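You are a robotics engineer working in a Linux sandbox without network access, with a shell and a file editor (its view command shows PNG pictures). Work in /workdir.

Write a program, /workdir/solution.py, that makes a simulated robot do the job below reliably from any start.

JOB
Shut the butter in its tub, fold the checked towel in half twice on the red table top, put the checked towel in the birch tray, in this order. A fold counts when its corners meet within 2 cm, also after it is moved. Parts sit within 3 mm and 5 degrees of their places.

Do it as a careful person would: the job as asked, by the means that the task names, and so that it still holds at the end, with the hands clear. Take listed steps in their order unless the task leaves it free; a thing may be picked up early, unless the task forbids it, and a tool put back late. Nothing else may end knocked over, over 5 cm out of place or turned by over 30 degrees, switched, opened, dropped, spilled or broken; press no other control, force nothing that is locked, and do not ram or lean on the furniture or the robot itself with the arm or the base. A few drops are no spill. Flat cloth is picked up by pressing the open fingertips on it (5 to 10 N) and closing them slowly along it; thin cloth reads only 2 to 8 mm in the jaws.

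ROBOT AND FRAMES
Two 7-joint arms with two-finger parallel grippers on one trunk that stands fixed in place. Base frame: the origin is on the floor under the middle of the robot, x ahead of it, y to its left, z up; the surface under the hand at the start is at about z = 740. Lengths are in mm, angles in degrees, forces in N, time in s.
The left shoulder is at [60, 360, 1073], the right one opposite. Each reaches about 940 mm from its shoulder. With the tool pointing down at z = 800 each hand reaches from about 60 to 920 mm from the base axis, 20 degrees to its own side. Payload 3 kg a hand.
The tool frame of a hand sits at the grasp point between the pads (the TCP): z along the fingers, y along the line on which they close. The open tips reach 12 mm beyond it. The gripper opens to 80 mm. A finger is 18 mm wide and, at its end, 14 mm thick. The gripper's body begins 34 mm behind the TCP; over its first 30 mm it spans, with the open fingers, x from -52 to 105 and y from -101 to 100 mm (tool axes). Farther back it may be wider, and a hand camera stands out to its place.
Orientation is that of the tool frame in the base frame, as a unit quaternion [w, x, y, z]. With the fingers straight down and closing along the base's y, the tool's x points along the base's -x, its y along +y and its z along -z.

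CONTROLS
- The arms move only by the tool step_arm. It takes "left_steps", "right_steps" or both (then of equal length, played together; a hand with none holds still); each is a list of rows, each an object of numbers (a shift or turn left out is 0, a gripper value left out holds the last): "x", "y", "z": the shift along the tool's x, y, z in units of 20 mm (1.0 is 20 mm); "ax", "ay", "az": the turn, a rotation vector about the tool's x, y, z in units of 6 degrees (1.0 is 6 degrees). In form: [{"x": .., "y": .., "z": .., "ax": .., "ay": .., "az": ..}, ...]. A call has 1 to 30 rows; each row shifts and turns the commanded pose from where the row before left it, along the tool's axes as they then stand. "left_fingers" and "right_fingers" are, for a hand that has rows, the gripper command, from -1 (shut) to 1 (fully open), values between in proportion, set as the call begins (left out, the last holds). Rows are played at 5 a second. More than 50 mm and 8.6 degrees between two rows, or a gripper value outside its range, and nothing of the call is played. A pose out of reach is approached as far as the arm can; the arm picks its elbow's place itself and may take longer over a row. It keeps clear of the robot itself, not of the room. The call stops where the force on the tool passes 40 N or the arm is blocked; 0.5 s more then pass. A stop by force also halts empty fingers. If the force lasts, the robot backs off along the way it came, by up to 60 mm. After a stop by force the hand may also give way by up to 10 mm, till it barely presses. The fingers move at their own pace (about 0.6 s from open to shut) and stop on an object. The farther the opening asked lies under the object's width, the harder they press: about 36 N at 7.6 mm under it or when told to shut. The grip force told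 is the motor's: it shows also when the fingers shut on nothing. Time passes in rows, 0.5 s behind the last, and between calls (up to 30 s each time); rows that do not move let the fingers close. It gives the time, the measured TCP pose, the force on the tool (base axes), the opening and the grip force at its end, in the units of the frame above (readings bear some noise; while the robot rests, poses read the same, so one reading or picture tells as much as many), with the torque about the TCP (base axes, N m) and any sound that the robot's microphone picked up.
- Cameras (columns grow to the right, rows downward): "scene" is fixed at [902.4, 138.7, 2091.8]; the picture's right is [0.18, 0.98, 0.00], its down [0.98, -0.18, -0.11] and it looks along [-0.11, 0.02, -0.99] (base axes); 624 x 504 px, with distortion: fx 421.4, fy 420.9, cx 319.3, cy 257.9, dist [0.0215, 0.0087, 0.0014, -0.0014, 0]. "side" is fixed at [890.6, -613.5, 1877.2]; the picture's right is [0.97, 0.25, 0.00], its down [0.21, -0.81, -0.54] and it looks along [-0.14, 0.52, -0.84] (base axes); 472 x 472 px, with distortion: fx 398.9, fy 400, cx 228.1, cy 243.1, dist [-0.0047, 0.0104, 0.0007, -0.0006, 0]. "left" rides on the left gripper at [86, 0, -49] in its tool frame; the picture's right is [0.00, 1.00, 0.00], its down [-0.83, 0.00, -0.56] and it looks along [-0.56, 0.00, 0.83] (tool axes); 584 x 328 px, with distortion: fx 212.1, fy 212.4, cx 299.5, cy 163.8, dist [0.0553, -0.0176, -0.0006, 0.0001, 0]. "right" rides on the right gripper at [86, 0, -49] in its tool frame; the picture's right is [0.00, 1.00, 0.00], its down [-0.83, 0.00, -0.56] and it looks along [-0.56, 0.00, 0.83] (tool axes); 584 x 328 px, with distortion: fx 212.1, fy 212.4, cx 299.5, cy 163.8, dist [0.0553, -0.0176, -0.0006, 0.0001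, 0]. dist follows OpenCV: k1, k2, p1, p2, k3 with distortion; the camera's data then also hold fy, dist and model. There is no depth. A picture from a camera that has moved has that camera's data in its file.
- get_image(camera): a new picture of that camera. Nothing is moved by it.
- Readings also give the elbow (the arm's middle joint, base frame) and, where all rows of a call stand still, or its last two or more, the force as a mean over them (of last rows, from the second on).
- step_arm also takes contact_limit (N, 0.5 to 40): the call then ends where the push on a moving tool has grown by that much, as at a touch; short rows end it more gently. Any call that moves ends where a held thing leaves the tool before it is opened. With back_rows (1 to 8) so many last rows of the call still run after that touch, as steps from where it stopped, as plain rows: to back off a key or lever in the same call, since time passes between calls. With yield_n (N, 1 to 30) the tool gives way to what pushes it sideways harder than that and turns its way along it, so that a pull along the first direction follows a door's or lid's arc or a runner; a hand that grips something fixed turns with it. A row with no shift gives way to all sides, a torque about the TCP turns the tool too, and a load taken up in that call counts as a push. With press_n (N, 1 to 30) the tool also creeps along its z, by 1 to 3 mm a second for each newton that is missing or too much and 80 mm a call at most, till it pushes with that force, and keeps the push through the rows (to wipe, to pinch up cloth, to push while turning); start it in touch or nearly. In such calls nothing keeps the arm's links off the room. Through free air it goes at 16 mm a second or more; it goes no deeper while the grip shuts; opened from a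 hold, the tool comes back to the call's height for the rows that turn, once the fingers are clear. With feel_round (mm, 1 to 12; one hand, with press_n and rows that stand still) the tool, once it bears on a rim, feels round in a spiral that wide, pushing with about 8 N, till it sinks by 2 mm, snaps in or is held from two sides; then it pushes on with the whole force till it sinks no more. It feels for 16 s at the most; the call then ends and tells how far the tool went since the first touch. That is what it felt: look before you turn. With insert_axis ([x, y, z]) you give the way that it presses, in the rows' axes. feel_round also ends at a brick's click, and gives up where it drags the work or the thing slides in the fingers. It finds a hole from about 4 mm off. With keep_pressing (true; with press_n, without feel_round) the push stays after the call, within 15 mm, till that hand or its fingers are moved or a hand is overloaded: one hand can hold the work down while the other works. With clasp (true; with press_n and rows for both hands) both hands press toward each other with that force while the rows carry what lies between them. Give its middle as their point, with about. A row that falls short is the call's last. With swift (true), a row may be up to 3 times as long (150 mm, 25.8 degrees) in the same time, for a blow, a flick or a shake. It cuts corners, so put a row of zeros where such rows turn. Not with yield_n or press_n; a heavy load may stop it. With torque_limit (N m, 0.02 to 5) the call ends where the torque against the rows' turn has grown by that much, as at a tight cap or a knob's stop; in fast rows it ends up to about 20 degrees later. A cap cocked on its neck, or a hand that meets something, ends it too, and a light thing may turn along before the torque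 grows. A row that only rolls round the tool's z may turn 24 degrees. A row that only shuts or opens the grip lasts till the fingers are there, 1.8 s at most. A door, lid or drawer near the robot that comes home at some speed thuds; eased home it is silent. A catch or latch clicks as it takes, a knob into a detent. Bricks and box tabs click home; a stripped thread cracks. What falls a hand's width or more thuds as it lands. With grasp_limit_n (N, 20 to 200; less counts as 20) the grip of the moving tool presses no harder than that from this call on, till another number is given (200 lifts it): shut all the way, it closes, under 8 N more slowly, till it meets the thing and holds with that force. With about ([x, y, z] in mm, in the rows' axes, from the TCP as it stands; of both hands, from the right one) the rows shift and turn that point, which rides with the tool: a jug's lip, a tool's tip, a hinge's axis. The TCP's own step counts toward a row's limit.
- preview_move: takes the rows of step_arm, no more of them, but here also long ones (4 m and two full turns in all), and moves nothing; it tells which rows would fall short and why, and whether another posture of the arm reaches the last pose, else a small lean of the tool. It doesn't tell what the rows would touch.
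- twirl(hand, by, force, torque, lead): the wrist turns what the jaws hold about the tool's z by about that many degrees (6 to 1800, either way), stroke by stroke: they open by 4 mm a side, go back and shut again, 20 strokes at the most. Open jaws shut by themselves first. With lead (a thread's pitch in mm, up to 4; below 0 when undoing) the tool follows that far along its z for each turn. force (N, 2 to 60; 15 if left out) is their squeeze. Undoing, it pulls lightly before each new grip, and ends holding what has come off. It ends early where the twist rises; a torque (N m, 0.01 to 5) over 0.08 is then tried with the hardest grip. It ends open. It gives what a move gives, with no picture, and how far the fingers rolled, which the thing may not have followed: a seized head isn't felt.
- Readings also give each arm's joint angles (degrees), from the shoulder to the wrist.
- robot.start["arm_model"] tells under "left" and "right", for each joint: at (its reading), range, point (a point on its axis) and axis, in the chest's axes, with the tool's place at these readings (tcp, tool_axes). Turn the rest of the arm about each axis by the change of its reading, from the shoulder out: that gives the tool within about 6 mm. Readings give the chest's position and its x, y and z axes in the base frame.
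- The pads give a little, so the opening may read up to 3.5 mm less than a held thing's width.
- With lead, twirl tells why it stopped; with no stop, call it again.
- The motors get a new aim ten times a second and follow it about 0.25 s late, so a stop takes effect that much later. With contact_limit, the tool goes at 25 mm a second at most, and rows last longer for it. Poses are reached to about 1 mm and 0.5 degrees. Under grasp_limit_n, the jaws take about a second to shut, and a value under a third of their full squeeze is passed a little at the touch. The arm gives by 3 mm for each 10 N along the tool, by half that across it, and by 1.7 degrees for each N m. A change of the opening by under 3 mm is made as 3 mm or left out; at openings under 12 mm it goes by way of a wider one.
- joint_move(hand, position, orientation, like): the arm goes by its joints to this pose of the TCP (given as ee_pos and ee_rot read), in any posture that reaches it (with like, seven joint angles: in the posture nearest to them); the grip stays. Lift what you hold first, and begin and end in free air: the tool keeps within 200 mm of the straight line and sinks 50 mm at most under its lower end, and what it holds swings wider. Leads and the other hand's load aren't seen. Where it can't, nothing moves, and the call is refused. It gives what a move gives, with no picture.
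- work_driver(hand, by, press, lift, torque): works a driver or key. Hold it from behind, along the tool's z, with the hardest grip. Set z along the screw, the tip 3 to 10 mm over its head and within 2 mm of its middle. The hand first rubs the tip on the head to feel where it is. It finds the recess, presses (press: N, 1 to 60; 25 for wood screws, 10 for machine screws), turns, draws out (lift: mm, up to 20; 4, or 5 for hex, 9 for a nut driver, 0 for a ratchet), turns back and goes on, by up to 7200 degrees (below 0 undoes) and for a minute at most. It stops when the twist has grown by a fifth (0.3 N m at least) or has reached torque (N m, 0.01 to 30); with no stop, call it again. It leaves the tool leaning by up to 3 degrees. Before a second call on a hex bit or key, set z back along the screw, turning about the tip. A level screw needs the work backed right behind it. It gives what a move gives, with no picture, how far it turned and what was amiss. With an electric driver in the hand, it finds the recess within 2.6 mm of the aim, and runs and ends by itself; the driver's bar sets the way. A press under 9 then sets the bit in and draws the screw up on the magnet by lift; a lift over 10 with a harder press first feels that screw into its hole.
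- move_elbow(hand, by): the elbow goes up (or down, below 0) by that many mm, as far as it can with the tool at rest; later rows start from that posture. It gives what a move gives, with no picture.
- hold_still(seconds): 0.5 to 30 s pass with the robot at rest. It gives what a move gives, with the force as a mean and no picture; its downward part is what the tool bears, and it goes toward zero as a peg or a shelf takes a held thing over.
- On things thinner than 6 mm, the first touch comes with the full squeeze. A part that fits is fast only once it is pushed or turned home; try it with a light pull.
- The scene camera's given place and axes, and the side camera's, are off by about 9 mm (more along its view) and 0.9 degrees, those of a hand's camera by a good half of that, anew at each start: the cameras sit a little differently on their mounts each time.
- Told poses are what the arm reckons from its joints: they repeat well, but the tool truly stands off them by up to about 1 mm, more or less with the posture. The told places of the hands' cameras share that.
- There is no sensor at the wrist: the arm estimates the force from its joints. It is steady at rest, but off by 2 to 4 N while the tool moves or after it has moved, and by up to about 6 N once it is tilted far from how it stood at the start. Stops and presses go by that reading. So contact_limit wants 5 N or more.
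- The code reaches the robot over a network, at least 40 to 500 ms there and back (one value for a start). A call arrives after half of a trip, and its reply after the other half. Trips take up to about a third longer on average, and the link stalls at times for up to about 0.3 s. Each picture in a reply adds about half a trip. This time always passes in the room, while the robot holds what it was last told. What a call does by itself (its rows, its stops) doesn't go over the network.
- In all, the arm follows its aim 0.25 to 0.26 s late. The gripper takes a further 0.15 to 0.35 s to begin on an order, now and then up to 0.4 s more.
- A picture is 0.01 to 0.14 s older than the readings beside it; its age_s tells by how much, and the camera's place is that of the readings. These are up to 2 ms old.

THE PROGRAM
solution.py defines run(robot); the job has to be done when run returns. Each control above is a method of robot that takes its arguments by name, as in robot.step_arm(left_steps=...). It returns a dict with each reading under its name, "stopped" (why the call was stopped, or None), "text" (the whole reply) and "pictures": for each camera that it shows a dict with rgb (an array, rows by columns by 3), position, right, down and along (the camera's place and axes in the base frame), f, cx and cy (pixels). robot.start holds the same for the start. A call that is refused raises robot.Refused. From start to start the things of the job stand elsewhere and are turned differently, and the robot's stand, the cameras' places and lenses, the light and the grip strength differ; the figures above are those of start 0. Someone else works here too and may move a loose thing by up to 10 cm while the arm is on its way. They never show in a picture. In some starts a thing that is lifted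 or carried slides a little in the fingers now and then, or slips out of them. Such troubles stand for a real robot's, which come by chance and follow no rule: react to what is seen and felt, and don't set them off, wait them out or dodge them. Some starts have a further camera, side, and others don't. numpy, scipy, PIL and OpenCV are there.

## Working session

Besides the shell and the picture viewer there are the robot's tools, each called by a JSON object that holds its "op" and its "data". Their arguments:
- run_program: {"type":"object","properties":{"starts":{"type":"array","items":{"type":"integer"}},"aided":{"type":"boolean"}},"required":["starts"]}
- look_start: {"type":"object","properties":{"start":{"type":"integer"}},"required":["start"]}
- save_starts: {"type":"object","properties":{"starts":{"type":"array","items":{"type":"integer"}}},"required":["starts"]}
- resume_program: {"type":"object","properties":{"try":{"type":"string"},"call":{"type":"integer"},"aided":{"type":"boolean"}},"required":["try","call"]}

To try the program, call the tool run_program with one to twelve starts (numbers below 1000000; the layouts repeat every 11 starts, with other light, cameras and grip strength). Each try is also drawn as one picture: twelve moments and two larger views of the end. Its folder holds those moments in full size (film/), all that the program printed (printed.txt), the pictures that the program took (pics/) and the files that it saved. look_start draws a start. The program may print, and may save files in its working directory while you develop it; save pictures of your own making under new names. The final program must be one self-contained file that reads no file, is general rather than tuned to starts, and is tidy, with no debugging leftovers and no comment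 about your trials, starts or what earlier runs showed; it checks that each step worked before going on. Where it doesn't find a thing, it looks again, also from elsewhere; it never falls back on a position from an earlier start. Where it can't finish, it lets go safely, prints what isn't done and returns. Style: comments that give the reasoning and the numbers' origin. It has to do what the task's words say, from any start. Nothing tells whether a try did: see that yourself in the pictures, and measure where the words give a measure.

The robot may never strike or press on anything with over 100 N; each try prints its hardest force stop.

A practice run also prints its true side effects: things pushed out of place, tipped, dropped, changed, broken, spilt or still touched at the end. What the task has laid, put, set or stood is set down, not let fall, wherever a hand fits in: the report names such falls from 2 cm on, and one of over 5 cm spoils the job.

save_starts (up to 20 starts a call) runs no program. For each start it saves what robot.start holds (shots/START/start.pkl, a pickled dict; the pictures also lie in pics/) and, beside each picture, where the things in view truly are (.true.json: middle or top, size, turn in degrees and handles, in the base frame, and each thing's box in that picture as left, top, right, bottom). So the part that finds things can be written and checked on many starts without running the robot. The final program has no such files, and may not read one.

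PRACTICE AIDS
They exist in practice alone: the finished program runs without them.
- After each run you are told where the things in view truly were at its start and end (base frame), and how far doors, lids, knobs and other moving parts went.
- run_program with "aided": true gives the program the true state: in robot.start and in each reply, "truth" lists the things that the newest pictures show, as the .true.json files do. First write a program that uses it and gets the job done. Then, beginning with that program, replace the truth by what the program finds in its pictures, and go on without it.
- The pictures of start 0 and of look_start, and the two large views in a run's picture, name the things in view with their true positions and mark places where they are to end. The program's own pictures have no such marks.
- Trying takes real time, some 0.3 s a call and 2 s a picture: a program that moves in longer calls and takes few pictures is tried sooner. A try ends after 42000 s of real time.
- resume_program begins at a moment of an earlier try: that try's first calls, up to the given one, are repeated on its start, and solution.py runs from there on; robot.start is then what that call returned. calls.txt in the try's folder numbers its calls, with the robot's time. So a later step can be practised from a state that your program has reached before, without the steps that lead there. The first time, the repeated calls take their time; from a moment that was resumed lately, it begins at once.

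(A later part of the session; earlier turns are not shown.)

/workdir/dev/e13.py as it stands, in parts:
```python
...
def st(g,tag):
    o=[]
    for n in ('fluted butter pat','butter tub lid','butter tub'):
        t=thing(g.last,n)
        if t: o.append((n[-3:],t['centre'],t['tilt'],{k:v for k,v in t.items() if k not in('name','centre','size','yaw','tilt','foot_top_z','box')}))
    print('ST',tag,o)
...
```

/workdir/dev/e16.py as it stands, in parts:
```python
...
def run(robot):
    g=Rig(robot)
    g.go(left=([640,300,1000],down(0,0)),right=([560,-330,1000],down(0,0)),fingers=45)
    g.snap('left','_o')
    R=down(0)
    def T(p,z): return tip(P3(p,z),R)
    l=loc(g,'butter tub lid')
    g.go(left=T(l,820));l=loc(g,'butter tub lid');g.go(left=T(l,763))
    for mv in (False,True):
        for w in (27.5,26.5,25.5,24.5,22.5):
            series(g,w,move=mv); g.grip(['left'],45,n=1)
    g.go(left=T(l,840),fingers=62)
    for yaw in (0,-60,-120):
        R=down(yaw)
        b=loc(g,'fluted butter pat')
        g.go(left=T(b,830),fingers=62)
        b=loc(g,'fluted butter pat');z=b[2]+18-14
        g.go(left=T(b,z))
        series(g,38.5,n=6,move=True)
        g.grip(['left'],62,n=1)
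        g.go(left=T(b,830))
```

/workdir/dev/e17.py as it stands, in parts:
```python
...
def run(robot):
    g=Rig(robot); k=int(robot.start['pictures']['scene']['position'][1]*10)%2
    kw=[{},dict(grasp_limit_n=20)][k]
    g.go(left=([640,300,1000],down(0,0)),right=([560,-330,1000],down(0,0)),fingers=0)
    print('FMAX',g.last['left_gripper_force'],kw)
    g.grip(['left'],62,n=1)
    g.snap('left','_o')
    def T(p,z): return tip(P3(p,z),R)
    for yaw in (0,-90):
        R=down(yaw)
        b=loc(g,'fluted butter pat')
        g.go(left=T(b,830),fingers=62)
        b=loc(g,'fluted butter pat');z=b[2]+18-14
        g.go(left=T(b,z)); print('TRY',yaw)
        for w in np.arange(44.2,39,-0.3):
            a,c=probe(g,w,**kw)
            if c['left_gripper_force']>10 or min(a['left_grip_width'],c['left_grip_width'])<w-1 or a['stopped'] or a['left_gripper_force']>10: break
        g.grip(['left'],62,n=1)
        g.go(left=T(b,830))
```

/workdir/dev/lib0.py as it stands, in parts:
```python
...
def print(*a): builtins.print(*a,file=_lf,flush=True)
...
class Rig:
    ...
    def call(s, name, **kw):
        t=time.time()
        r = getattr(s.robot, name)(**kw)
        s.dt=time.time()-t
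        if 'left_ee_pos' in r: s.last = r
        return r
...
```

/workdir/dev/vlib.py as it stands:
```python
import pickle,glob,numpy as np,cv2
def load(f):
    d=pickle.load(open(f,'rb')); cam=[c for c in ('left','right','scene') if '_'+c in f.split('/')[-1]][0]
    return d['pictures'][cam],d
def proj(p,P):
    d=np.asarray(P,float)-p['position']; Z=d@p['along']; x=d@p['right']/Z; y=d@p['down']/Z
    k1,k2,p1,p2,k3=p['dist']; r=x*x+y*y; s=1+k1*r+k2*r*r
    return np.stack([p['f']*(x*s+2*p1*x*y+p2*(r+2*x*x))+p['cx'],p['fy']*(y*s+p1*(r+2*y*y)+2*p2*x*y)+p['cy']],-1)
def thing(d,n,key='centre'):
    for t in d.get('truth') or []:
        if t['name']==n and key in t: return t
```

View /workdir/dev/m.png

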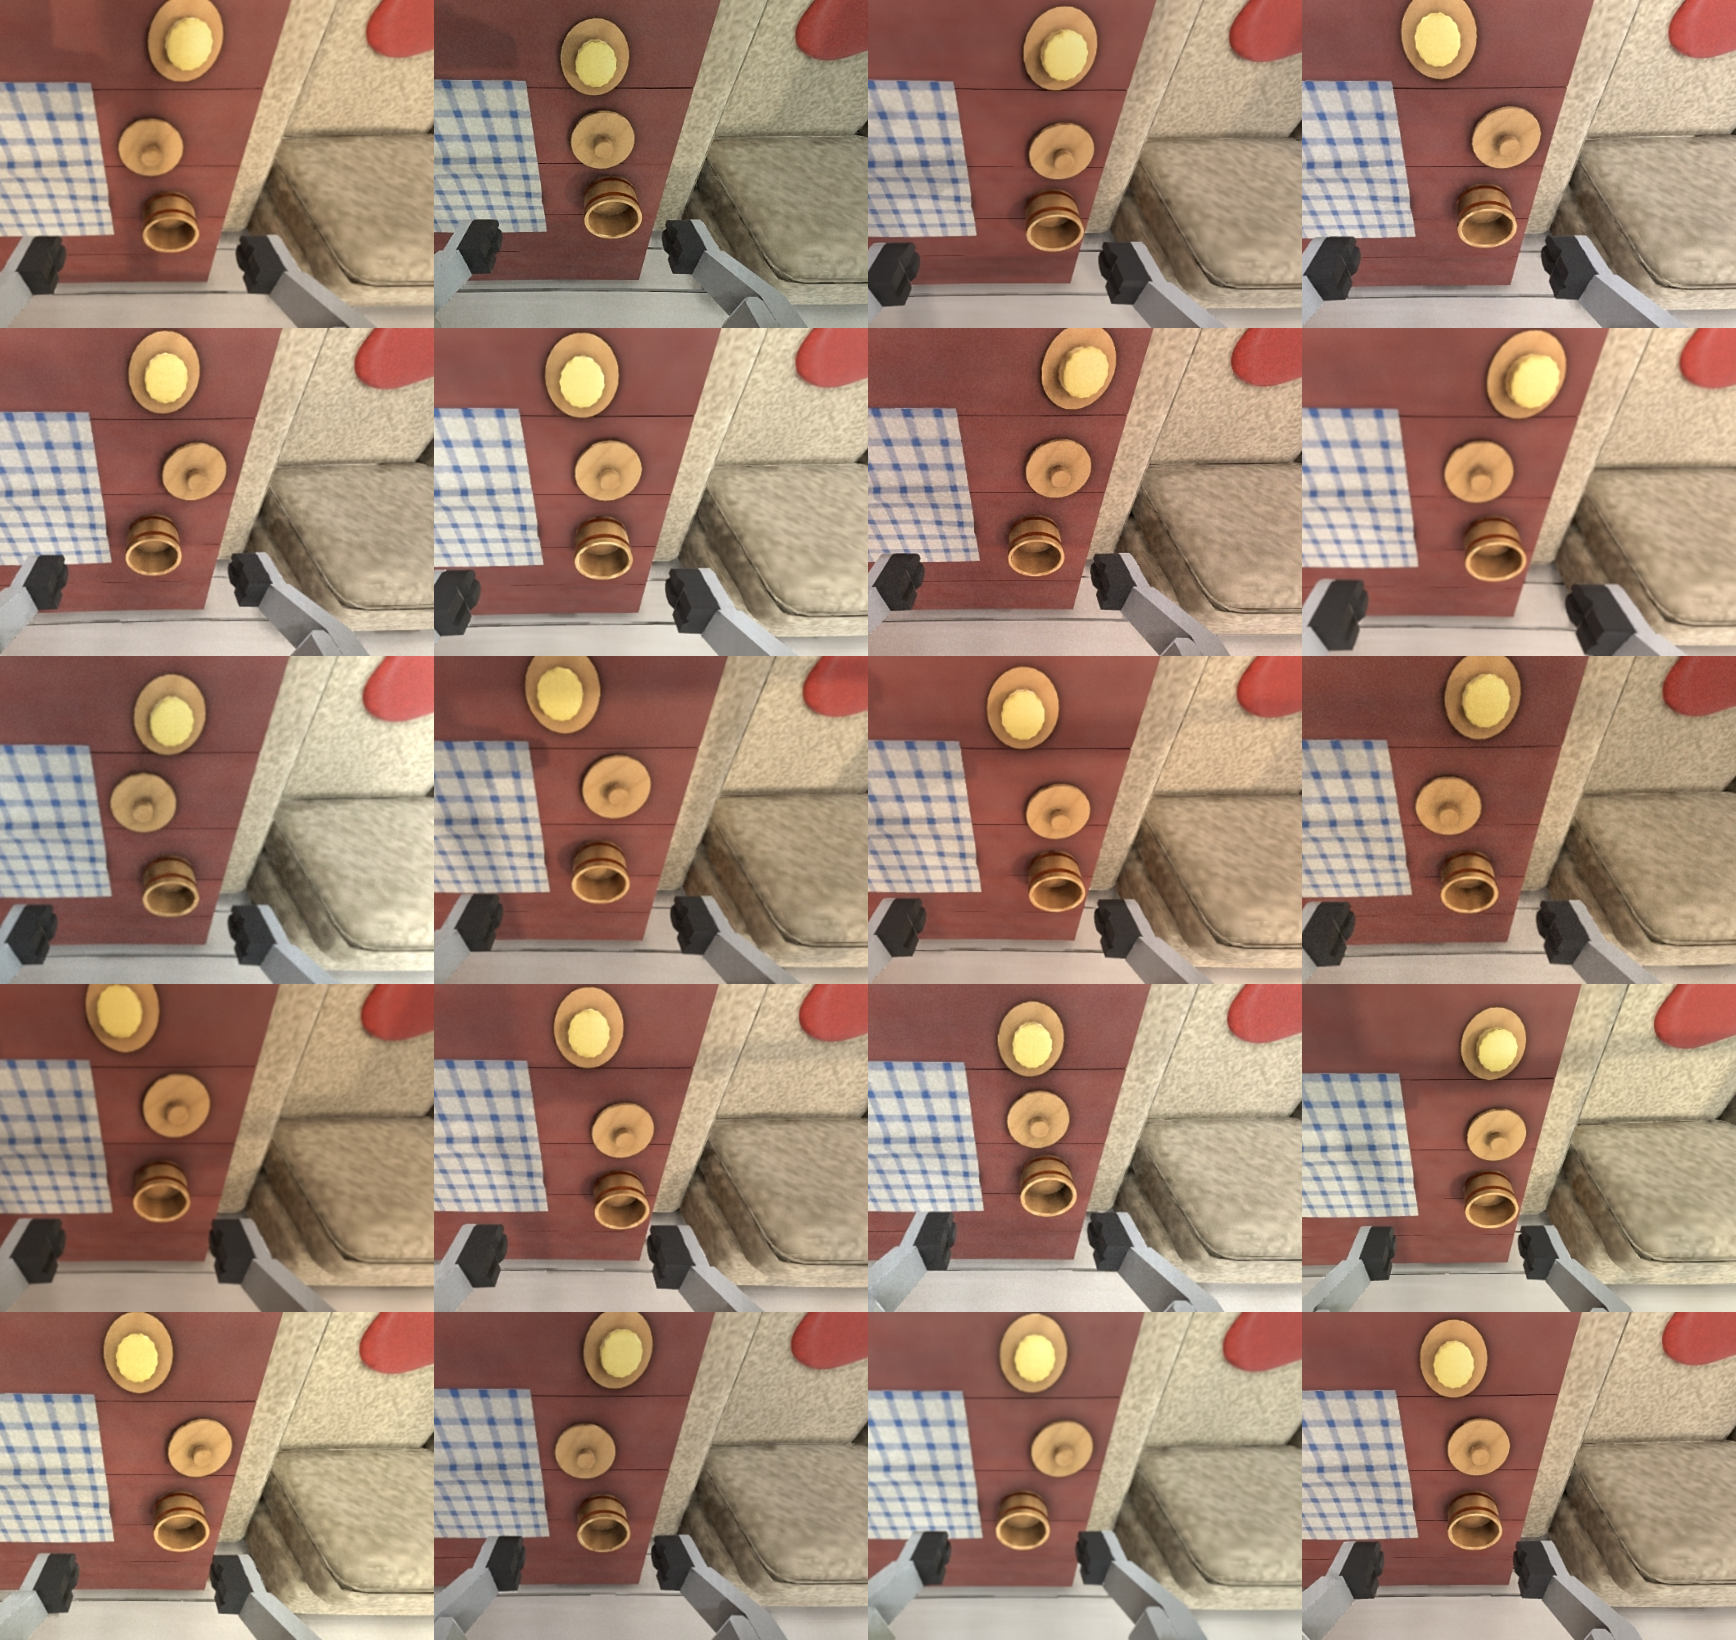

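```bash
cd /workdir; cat > dev/v1.py <<'E'
import cv2
import numpy as np
from scipy.optimize import least_squares
from scipy.spatial.transform import Rotation

TABLE_Z = 740.0
def unit(v):
    return v / np.linalg.norm(v, axis=-1, keepdims=True)

class View:
    def __init__(self, picture, mount=np.zeros(6)):
        self.picture = picture
        self.rgb = picture['rgb'].astype(np.float32)
        self.told = (np.array(picture['position'], float) - [0, 0, TABLE_Z],
                     np.column_stack([picture[k] for k in ('right', 'down', 'along')]))
        self.lens = np.array([[picture['f'], 0, picture['cx']], [0, picture.get('fy', picture['f']), picture['cy']], [0, 0, 1.0]])
        self.dist = np.array(picture.get('dist', np.zeros(5)), float)
        self.remount(mount)
        h, w = self.rgb.shape[:2]
        v, u = np.mgrid[:h, :w]
        self.free = ~((v > 208) & (np.abs(u - picture['cx']) > 55)) 
        self.free[:3] = self.free[-3:] = False; self.free[:, :3] = self.free[:, -3:] = False
        soft = np.log(cv2.GaussianBlur(self.rgb, (0, 0), 0.7) + 6)
        self.green = soft[..., 1] - soft[..., 0]
        self.blue = soft[..., 2] - soft[..., 1]

    def remount(self, mount):
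        place, axes = self.told
        self.place = place + axes @ mount[:3]
        self.axes = axes @ Rotation.from_rotvec(np.radians(mount[3:])).as_matrix()

    def pixels(self, points):
        x, y, depth = np.moveaxis((points - self.place) @ self.axes, -1, 0)
        depth = np.maximum(depth, 1e-3)
        x, y = np.clip(x / depth, -1.9, 1.9), np.clip(y / depth, -1.2, 1.2)
        k1, k2, p1, p2, k3 = self.dist
        r = x * x + y * y
        gain = 1 + r * (k1 + r * (k2 + r * k3))
        u = x * gain + 2 * p1 * x * y + p2 * (r + 2 * x * x)
        v = y * gain + p1 * (r + 2 * y * y) + 2 * p2 * x * y
        return np.stack([u * self.lens[0, 0] + self.lens[0, 2], v * self.lens[1, 1] + self.lens[1, 2]], -1)

    def sample(self, layer, points):
        px = self.pixels(points).astype(np.float32)
        if px.ndim == 2:
            return cv2.remap(layer.astype(np.float32), px[None], None, cv2.INTER_LINEAR)[0]
        return cv2.remap(layer.astype(np.float32), px, None, cv2.INTER_LINEAR)

def grid(low, high, step, z):
    x, y = np.meshgrid(np.arange(low[0], high[0], step), np.arange(low[1], high[1], step), indexing='ij')
    return np.stack([x, y, np.full_like(x, z)], -1)

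def cloth(view):
    return (view.green > -0.28) & (view.blue > -0.27)

def calibrate(views, low, high, dbg=None):
    pts = grid(low - 40, high + 40, 5.0, 1.0)
    layers = [cv2.GaussianBlur(cloth(v).astype(np.float32), (0, 0), 1.0) for v in views]
    seen = np.array([cv2.erode((v.sample(v.free, pts) > 0.99).astype(np.uint8), np.ones((9, 9))) for v in views]) > 0
    count = np.maximum(seen.sum(0), 1)
    prior = np.array([5, 5, 5, 0.5, 0.5, 0.5])
    def outline(mount):
        maps = []
        for v, layer in zip(views, layers):
            v.remount(mount)
            maps.append(cv2.GaussianBlur(v.sample(layer, pts), (0, 0), 1.5))
        maps = np.array(maps) * seen
        return np.r_[(maps - maps.sum(0) / count)[seen], 0.3 * mount / prior]
    mount = np.zeros(6)
    for _ in range(6):
        base = outline(mount)
        jac = np.column_stack([(outline(mount + 0.2 * d) - outline(mount - 0.2 * d)) / 0.4 for d in np.diag(prior)])
        mount = mount - prior * np.linalg.lstsq(jac, base, rcond=None)[0]
    if dbg is not None: dbg['coarse'] = mount.copy()
    step, half, reach = 1.0, 20, 7
    pts = grid(low - 40, high + 40, step, 1.0)
    for v in views: v.remount(mount)
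    plans = [v.sample(v.rgb[..., 0], pts) for v in views]
    size = 2 * (half + reach) + 1
    seen = [cv2.erode((v.sample(v.free, pts) > 0.99).astype(np.uint8), np.ones((size, size)), borderValue=0) for v in views]
    rays, good = [], []
    for i in range(40, pts.shape[0] - 39, 20):
        for j in range(40, pts.shape[1] - 39, 20):
            who = sorted((k for k in range(len(views)) if seen[k][i, j]), key=lambda k: np.linalg.norm(views[k].place - pts[i, j]) ** 2 / views[k].place[2])
            if len(who) < 2: continue
            patch = plans[who[0]][i - half:i + half + 1, j - half:j + half + 1]
            ray, ok = np.zeros((len(views), 3)), np.zeros(len(views), bool)
            ray[:, 2] = 1
            for k in who:
                m = cv2.matchTemplate(plans[k][i - half - reach:i + half + reach + 1, j - half - reach:j + half + reach + 1], patch, cv2.TM_CCOEFF_NORMED)
                a, b = np.unravel_index(m.argmax(), m.shape)
                if m[a, b] < 0.85 or not (0 < a < 2 * reach and 0 < b < 2 * reach): continue
                da = (m[a - 1, b] - m[a + 1, b]) / (2 * (m[a - 1, b] - 2 * m[a, b] + m[a + 1, b]) - 1e-9)
                db = (m[a, b - 1] - m[a, b + 1]) / (2 * (m[a, b - 1] - 2 * m[a, b] + m[a, b + 1]) - 1e-9)
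                spot = pts[i, j] + step * np.array([a + da - reach, b + db - reach, 0])
                ray[k], ok[k] = unit(spot - views[k].place) @ views[k].axes, True
            if ok.sum() >= 3:
                rays.append(ray); good.append(ok)
    rays, good = np.array(rays), np.array(good)
    def meet(mount):
        for v in views: v.remount(mount)
        d = np.einsum('kab,nkb->nka', np.array([v.axes for v in views]), rays)
        o = np.array([v.place for v in views])
        across = (np.eye(3) - d[..., None] * d[..., None, :]) * good[..., None, None]
        spots = np.linalg.solve(across.sum(1), np.einsum('nkab,kb->na', across, o)[..., None])[..., 0]
        return spots, np.einsum('nkab,nkb->nka', across, spots[:, None] - o)[good]
    def misses(mount):
        spots, miss = meet(mount)
        return np.r_[miss.ravel() / 0.4, 2 * mount / prior]
    def full(mount):
        spots, miss = meet(mount)
        return np.r_[miss.ravel() / 0.4, (spots[:, 2] - 1.5) / 1.0, mount / prior]
    fit = least_squares(full, mount, loss='cauchy', x_scale=prior)
    spots, miss = meet(fit.x)
    if dbg is not None: dbg.update(spots=spots, miss=miss, n=good.sum(0))
    return fit.x
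E
cat > dev/t1.py <<'E'
import sys,time; sys.path.insert(0,'dev')
from vlib import *; from v1 import *
np.set_printoptions(precision=2,suppress=True,linewidth=200)
out={}; ims=[]
for d in sorted(glob.glob('runs/015_*')):
    for h in ('left','right'):
        vs=[View(load(f)[0]) for f in sorted(glob.glob(d+f'/snap*_{h}_c.pkl'))]
        t=time.process_time(); dbg={}
        m=calibrate(vs,np.array([625.,-233]),np.array([933.,224]),dbg); out[d[-2:],h]=m
        print(d[-2:],h[0],dbg['coarse'],m,dbg['n'],f"{np.median(np.linalg.norm(dbg['miss'],axis=1)):.2f}",np.percentile(dbg['spots'][:,2],[10,25,50,75]),f"{time.process_time()-t:.1f}")
        im=np.zeros((330,480),np.uint8)
        for s in dbg['spots']: cv2.circle(im,(int(s[1]+240),int(s[0]-615)),9,int(np.clip((s[2]+2)*25,1,255)),-1)
        ims.append(cv2.applyColorMap(im,cv2.COLORMAP_JET)[::2,::2])
pickle.dump(out,open('dev/mounts.pkl','wb'))
cv2.imwrite('dev/m.png',np.vstack([np.hstack(ims[k:k+4]) for k in range(0,8,4)]))
E
python dev/t1.py
```

```text
12 l [ 1.14  1.04 -0.03 -0.05 -0.33  0.28] [ 0.42 -0.53  0.47 -0.41 -0.13  0.37] [164 146 138 101 151] 0.21 [0.88 1.01 1.58 2.45] 1.2
12 r [-1.75  2.59  2.49 -0.4   0.59  0.37] [-2.69  1.31  3.05 -0.77  0.77  0.14] [179 148 145 110 171] 0.26 [0.91 1.29 1.9  3.38] 1.2
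20 l [ 2.55  7.76 -6.33  0.24 -0.27 -0.12] [ 0.8   5.45 -5.79 -0.2   0.11 -0.2 ] [190 165 148 115 170] 0.22 [1.03 1.35 1.94 3.31] 1.2
20 r [-1.11 -6.74  0.78  0.51 -0.4   0.24] [-1.16 -7.7   2.22  0.28 -0.32 -0.13] [157 137 131 109 144] 0.25 [0.88 1.05 1.47 2.69] 1.1
21 l [4.51 0.32 2.01 0.01 0.15 0.19] [ 3.44  0.21  2.49 -0.17  0.33  0.24] [159 145 128 103 143] 0.30 [0.89 1.12 1.84 2.95] 1.1
21 r [ 3.25  1.85 -5.69 -0.17 -0.04 -0.34] [  3.46   2.82 -11.62  -0.23  -0.22  -0.26] [172 142 158 114 160] 0.19 [1.2  1.39 1.81 2.68] 1.2
22 l [ 2.13  4.14  2.45  0.63 -0.22  0.31] [0.2  2.76 5.62 0.38 0.19 0.3 ] [170 147 136 105 151] 0.14 [0.84 1.12 1.43 2.4 ] 1.2
22 r [ 3.26  0.58 -4.53  0.21 -0.06 -0.14] [ 3.55  0.05 -5.61 -0.04 -0.11 -0.37] [164 136 152 115 151] 0.17 [1.14 1.28 1.59 1.9 ] 1.2
24 l [ 1.65  4.47 -2.17  0.41  0.21  0.48] [-0.57  2.71 -6.   -0.04  0.92  0.13] [160 137 132 105 145] 0.13 [1.04 1.31 1.64 2.67] 1.1
24 r [ 0.07  2.28 -4.81 -0.06 -0.22  0.71] [ 0.35  1.65 -3.88 -0.33 -0.26  0.46] [180 151 157 117 167] 0.20 [0.9  1.16 1.42 1.84] 1.2
25 l [5.93 2.66 3.35 0.16 0.02 0.21] [ 4.21  1.07  7.92 -0.1   0.4   0.19] [165 148 135 103 150] 0.17 [1.1  1.24 1.61 3.02] 1.1
25 r [ 1.34  3.99 -3.98  0.03 -0.2   0.32] [ 1.39  2.85 -1.64 -0.22 -0.06 -0.13] [188 158 161 119 172] 0.16 [0.71 0.95 1.28 1.76] 0.9
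26 l [ 6.42  4.23 -1.45 -0.19 -0.3   0.04] [ 5.07  2.93 -1.64 -0.48  0.03 -0.09] [180 161 135 105 165] 0.15 [1.11 1.33 1.78 2.9 ] 0.9
26 r [ 3.64 -3.12  0.1  -0.03  0.13  0.11] [ 3.36 -3.63  1.56 -0.25  0.28 -0.41] [153 134 143 107 144] 0.29 [0.48 1.05 1.34 1.85] 1.3
27 l [-4.34  0.23  5.2   0.15 -0.51 -0.99] [-5.74 -1.28 13.28  0.05 -0.34 -0.85] [169 154 136  96 156] 0.15 [1.12 1.28 1.59 3.04] 1.3
27 r [ 1.44 -2.9  -1.94  0.01 -0.16  0.24] [ 1.01 -3.25 -2.16 -0.16 -0.   -0.15] [157 135 133 105 144] 0.19 [0.72 0.95 1.27 1.73] 1.2
28 l [ 5.7  -3.35 -0.91  0.6  -0.54 -0.02] [ 3.56 -4.92 -0.11  0.2   0.   -0.17] [157 144 124 104 134] 0.16 [0.79 1.   1.28 2.46] 1.1
28 r [ 2.19 -2.77 -1.98 -0.26  0.31 -0.03] [ 3.54 -3.7   0.05 -0.48 -0.1   0.2 ] [147 131 135 102 135] 0.23 [0.66 0.79 1.19 1.52] 0.9
29 l [ 2.01  0.16 -3.49  0.24 -0.96 -0.34] [-0.22 -1.84 -1.55 -0.16 -0.47 -0.54] [162 144 132  98 146] 0.15 [0.41 1.03 1.53 2.05] 1.0
29 r [-3.91  1.38  1.85 -0.14 -0.17  0.56] [-4.6   0.86  3.31 -0.31  0.08  0.17] [165 132 122 102 148] 0.21 [0.67 0.99 1.64 2.33] 1.0
30 l [ 4.97 -2.29  0.41 -0.02 -0.52 -0.11] [ 4.35 -4.58 -0.17 -0.54 -0.32 -0.12] [160 140 131 101 143] 0.18 [0.97 1.13 1.66 2.51] 0.9
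30 r [ 0.6   5.35 -5.   -0.16  0.16 -0.1 ] [ 0.73  5.03 -6.07 -0.27  0.07 -0.03] [184 150 158 121 167] 0.24 [0.39 0.66 1.05 2.53] 1.2
34 l [ 5.    0.03  1.78  0.17 -0.07  0.06] [ 2.23 -1.56  6.19 -0.09  0.44  0.11] [160 147 128 101 145] 0.20 [0.62 1.04 1.58 2.59] 0.9
34 r [-1.16 -2.55 -0.85 -0.07 -0.15 -0.1 ] [-1.65 -2.76 -0.2  -0.27  0.12 -0.75] [160 134 141 111 147] 0.25 [0.94 1.06 1.37 1.87] 0.9
```

View /workdir/dev/m.png

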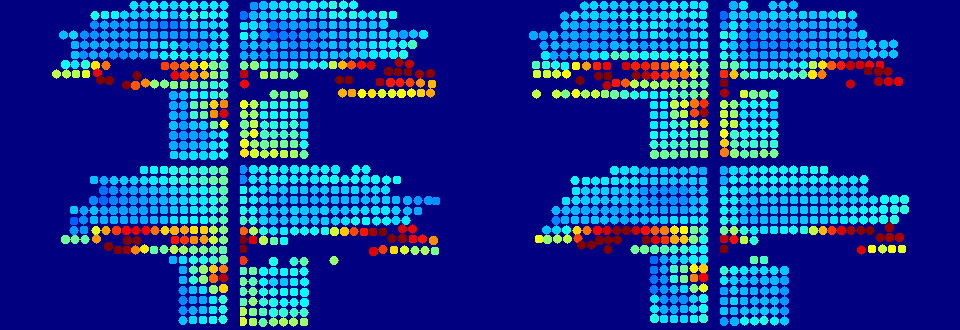

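```bash
cd /workdir; python - <<'E'
import sys; sys.path.insert(0,'dev')
from vlib import *
ims=[]
for d in ('runs/015_start25','runs/016_start30'):
    for f in sorted(glob.glob(d+'/snap*_left_*.pkl')):
        if f.endswith(('_c.pkl','_o.pkl')): continue
        p,dd=load(f); im=p['rgb'][:,100:500,::-1].copy(); cv2.putText(im,f[5:8]+f.split('_')[-1][:-4]+' z%d'%dd['reading']['left_ee_pos'][2],(4,14),0,0.5,(0,255,0),1); ims.append(im)
while len(ims)%5: ims.append(0*ims[0])
cv2.imwrite('dev/m.png',np.vstack([np.hstack(ims[k:k+5]) for k in range(0,len(ims),5)]))
E
```

```text
(no output)
```

View /workdir/dev/m.png

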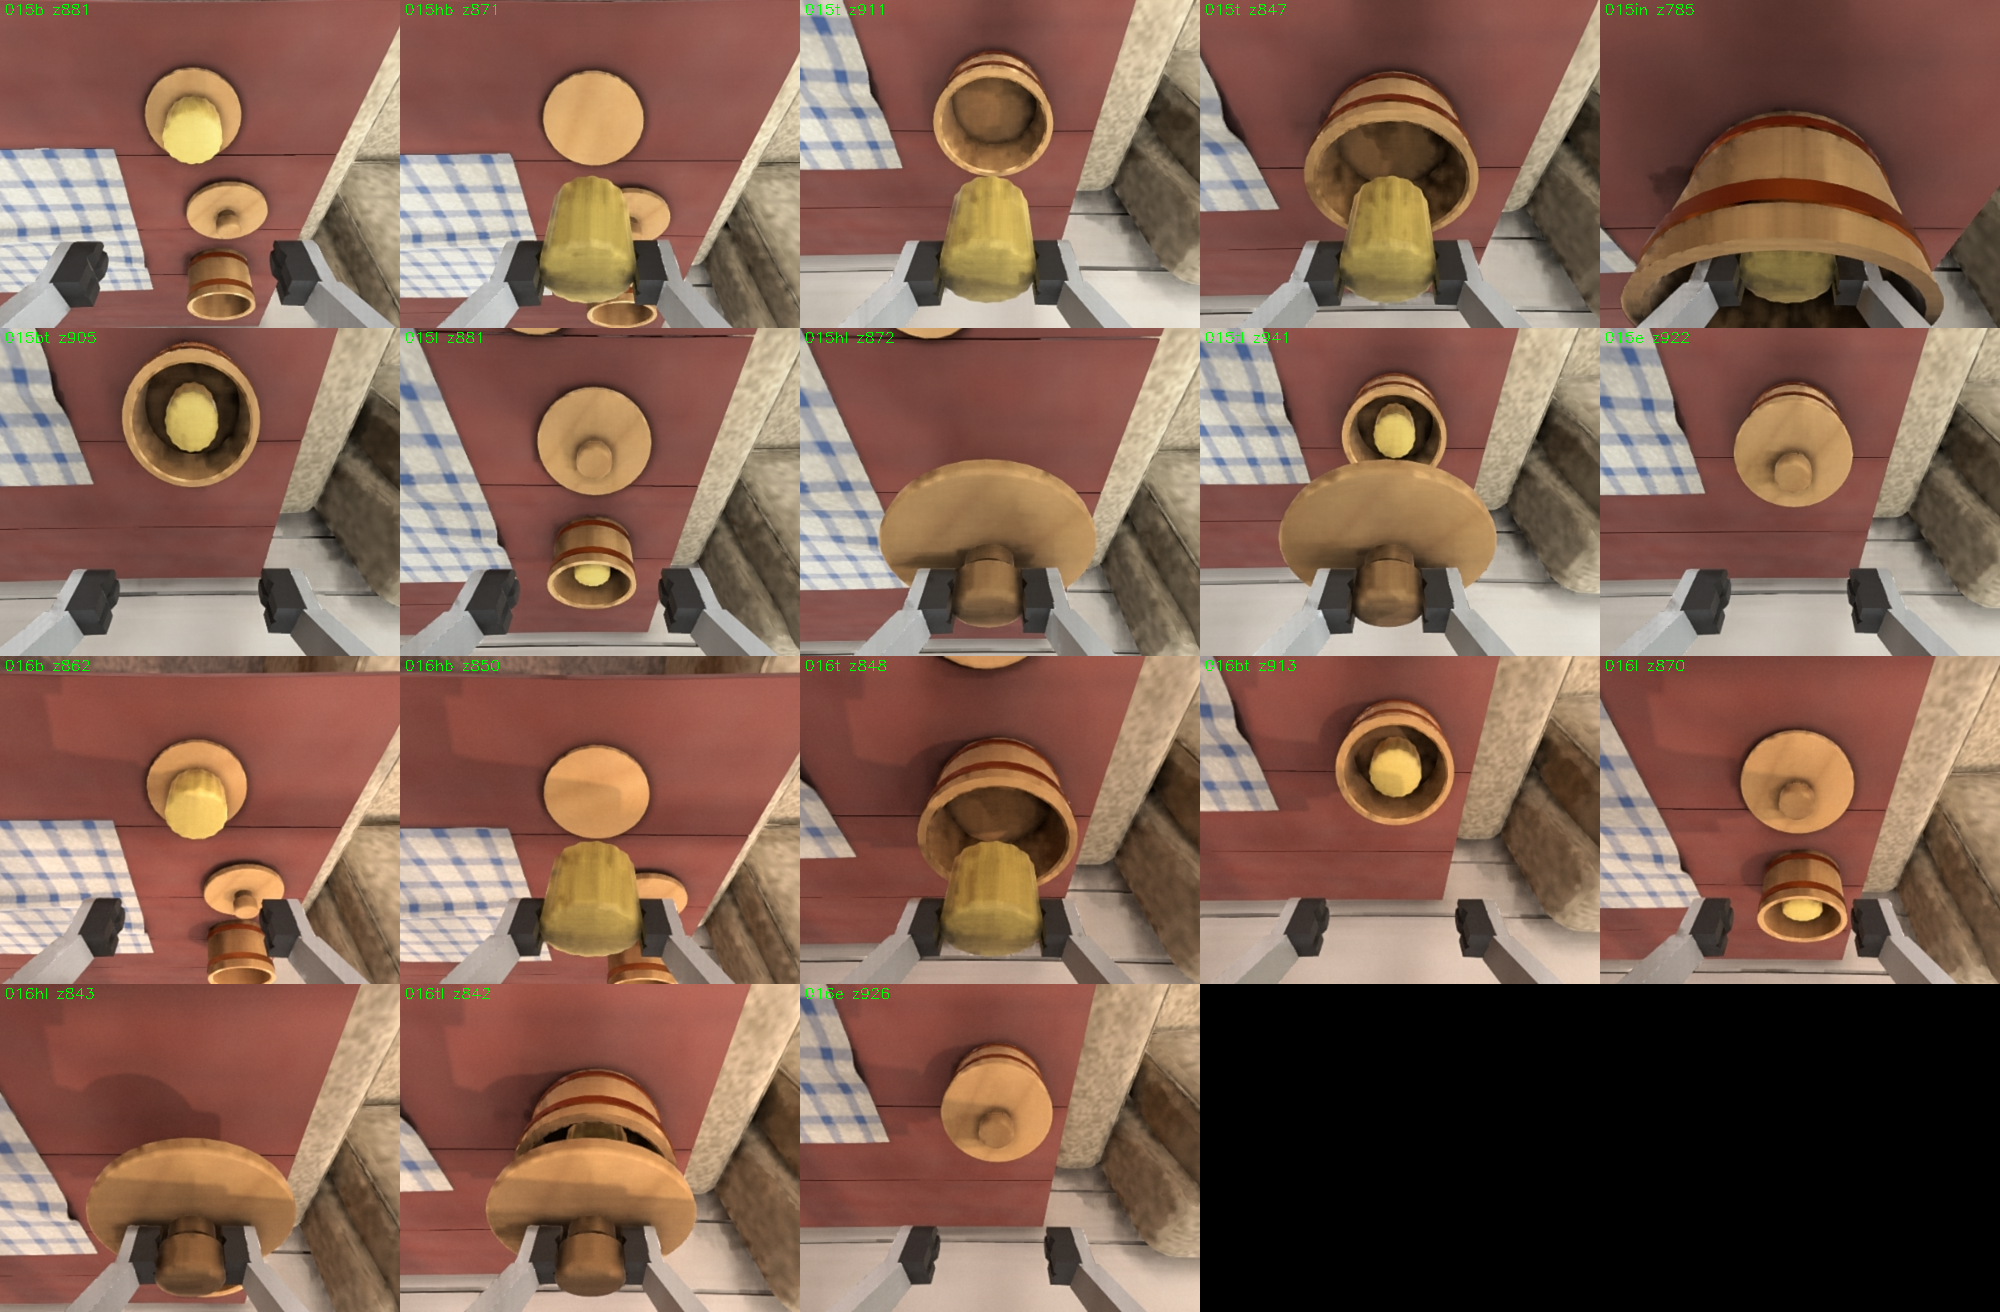

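```bash
cd /workdir; cat > dev/t2.py <<'E'
import sys,time; sys.path.insert(0,'dev')
from vlib import *; from v1 import *
M=pickle.load(open('dev/mounts.pkl','rb'))
def tensor(v):
    l=np.log(cv2.GaussianBlur(v.rgb,(0,0),0.6)+12)
    gx=cv2.Sobel(l,cv2.CV_32F,1,0)/8; gy=cv2.Sobel(l,cv2.CV_32F,0,1)/8
    return gx,gy
a=np.radians(np.arange(0,360,4)); U=np.c_[np.cos(a),np.sin(a),0*a]
res={}
for name,tags,R,Zr in (('butter tub',('_t','_bt','_l','_o'),(30,52),(-4,66)),('butter tub lid',('_l','_b','_o'),(8,54),(-2,44)),('fluted butter pat',('_b','_o'),(12,48),(0,50))):
    rs=np.arange(*R,0.5); zs=np.arange(*Zr,0.5); acc=np.zeros((2,len(zs),len(rs))); 
    for f in sorted(glob.glob('runs/01[56]_*/snap*_left_*.pkl')):
        s=f.split('/')[1][-2:]
        if not f[:-4].endswith(tags) or (s,'left') not in M: continue
        p,d=load(f); t=thing(d,name)
        if not t or t['foot_top_z'][0]>749 or t['tilt']>1: continue
        v=View(p,M[s,'left']); gx,gy=tensor(v); c=np.array([*t['centre'][:2],0])
        P=c+rs[None,:,None,None]*U+zs[:,None,None,None]*np.array([0,0,1.])
        px=v.pixels(P); tg=unit(np.roll(px,1,2)-np.roll(px,-1,2))
        Q=P.reshape(-1,len(a),3)
        g=np.linalg.norm(v.sample(gx,Q)*tg.reshape(-1,len(a),2)[...,1:2]-v.sample(gy,Q)*tg.reshape(-1,len(a),2)[...,0:1],axis=-1).reshape(len(zs),len(rs),-1)
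        g=np.minimum(g,0.5); near=U@(v.place-c)>0
        acc[0]+=g[...,near].mean(-1); acc[1]+=g[...,~near].mean(-1)
    res[name]=(rs,zs,acc)
    from scipy.ndimage import maximum_filter
    for k in (0,1):
        A=acc[k]; pk=np.argwhere((A==maximum_filter(A,5))&(A>0.45*A.max()))
        print(name,['near','far'][k],sorted([(rs[j],zs[i],round(A[i,j]/A.max(),2)) for i,j in pk],key=lambda x:-x[2])[:9].__repr__().replace('np.float64',''))
ims=[]
for n,(rs,zs,acc) in res.items():
    for A in acc:
        im=cv2.resize(cv2.applyColorMap((A[::-1]/acc.max()*255).astype(np.uint8),cv2.COLORMAP_TURBO),None,fx=4,fy=4,interpolation=0)
        for r in range(10,55,10): cv2.putText(im,str(r),(int((r-rs[0])*8),12),0,0.4,(255,255,255))
        for z in range(0,66,10): cv2.putText(im,str(z),(0,int((zs[-1]-z)*8)),0,0.4,(255,255,255))
        ims.append(cv2.copyMakeBorder(im,0,560-im.shape[0],0,6,0))
cv2.imwrite('dev/m.png',np.hstack(ims))
E
python dev/t2.py
```

```text
butter tub near [((41.0), (60.0), (1.0)), ((48.0), (52.0), (0.92)), ((47.0), (14.0), (0.91)), ((47.0), (44.0), (0.9)), ((47.5), (60.0), (0.82)), ((46.5), (6.0), (0.81)), ((38.5), (44.0), (0.75)), ((42.0), (8.0), (0.73)), ((37.5), (36.0), (0.72))]
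butter tub far [((47.0), (61.0), (1.0)), ((40.5), (59.0), (0.99)), ((37.0), (65.5), (0.8)), ((41.0), (12.0), (0.66)), ((35.5), (17.0), (0.6)), ((45.5), (0.0), (0.57)), ((30.0), (30.5), (0.52)), ((30.0), (42.0), (0.48))]
butter tub lid near [((48.0), (8.5), (1.0)), ((10.0), (14.5), (0.46)), ((12.5), (17.0), (0.46))]
butter tub lid far [((47.5), (15.5), (1.0))]
fluted butter pat near [((42.0), (6.0), (1.0)), ((22.5), (9.5), (0.46)), ((23.0), (13.5), (0.46))]
fluted butter pat far [((42.0), (8.5), (1.0)), ((22.0), (42.5), (0.86))]
```

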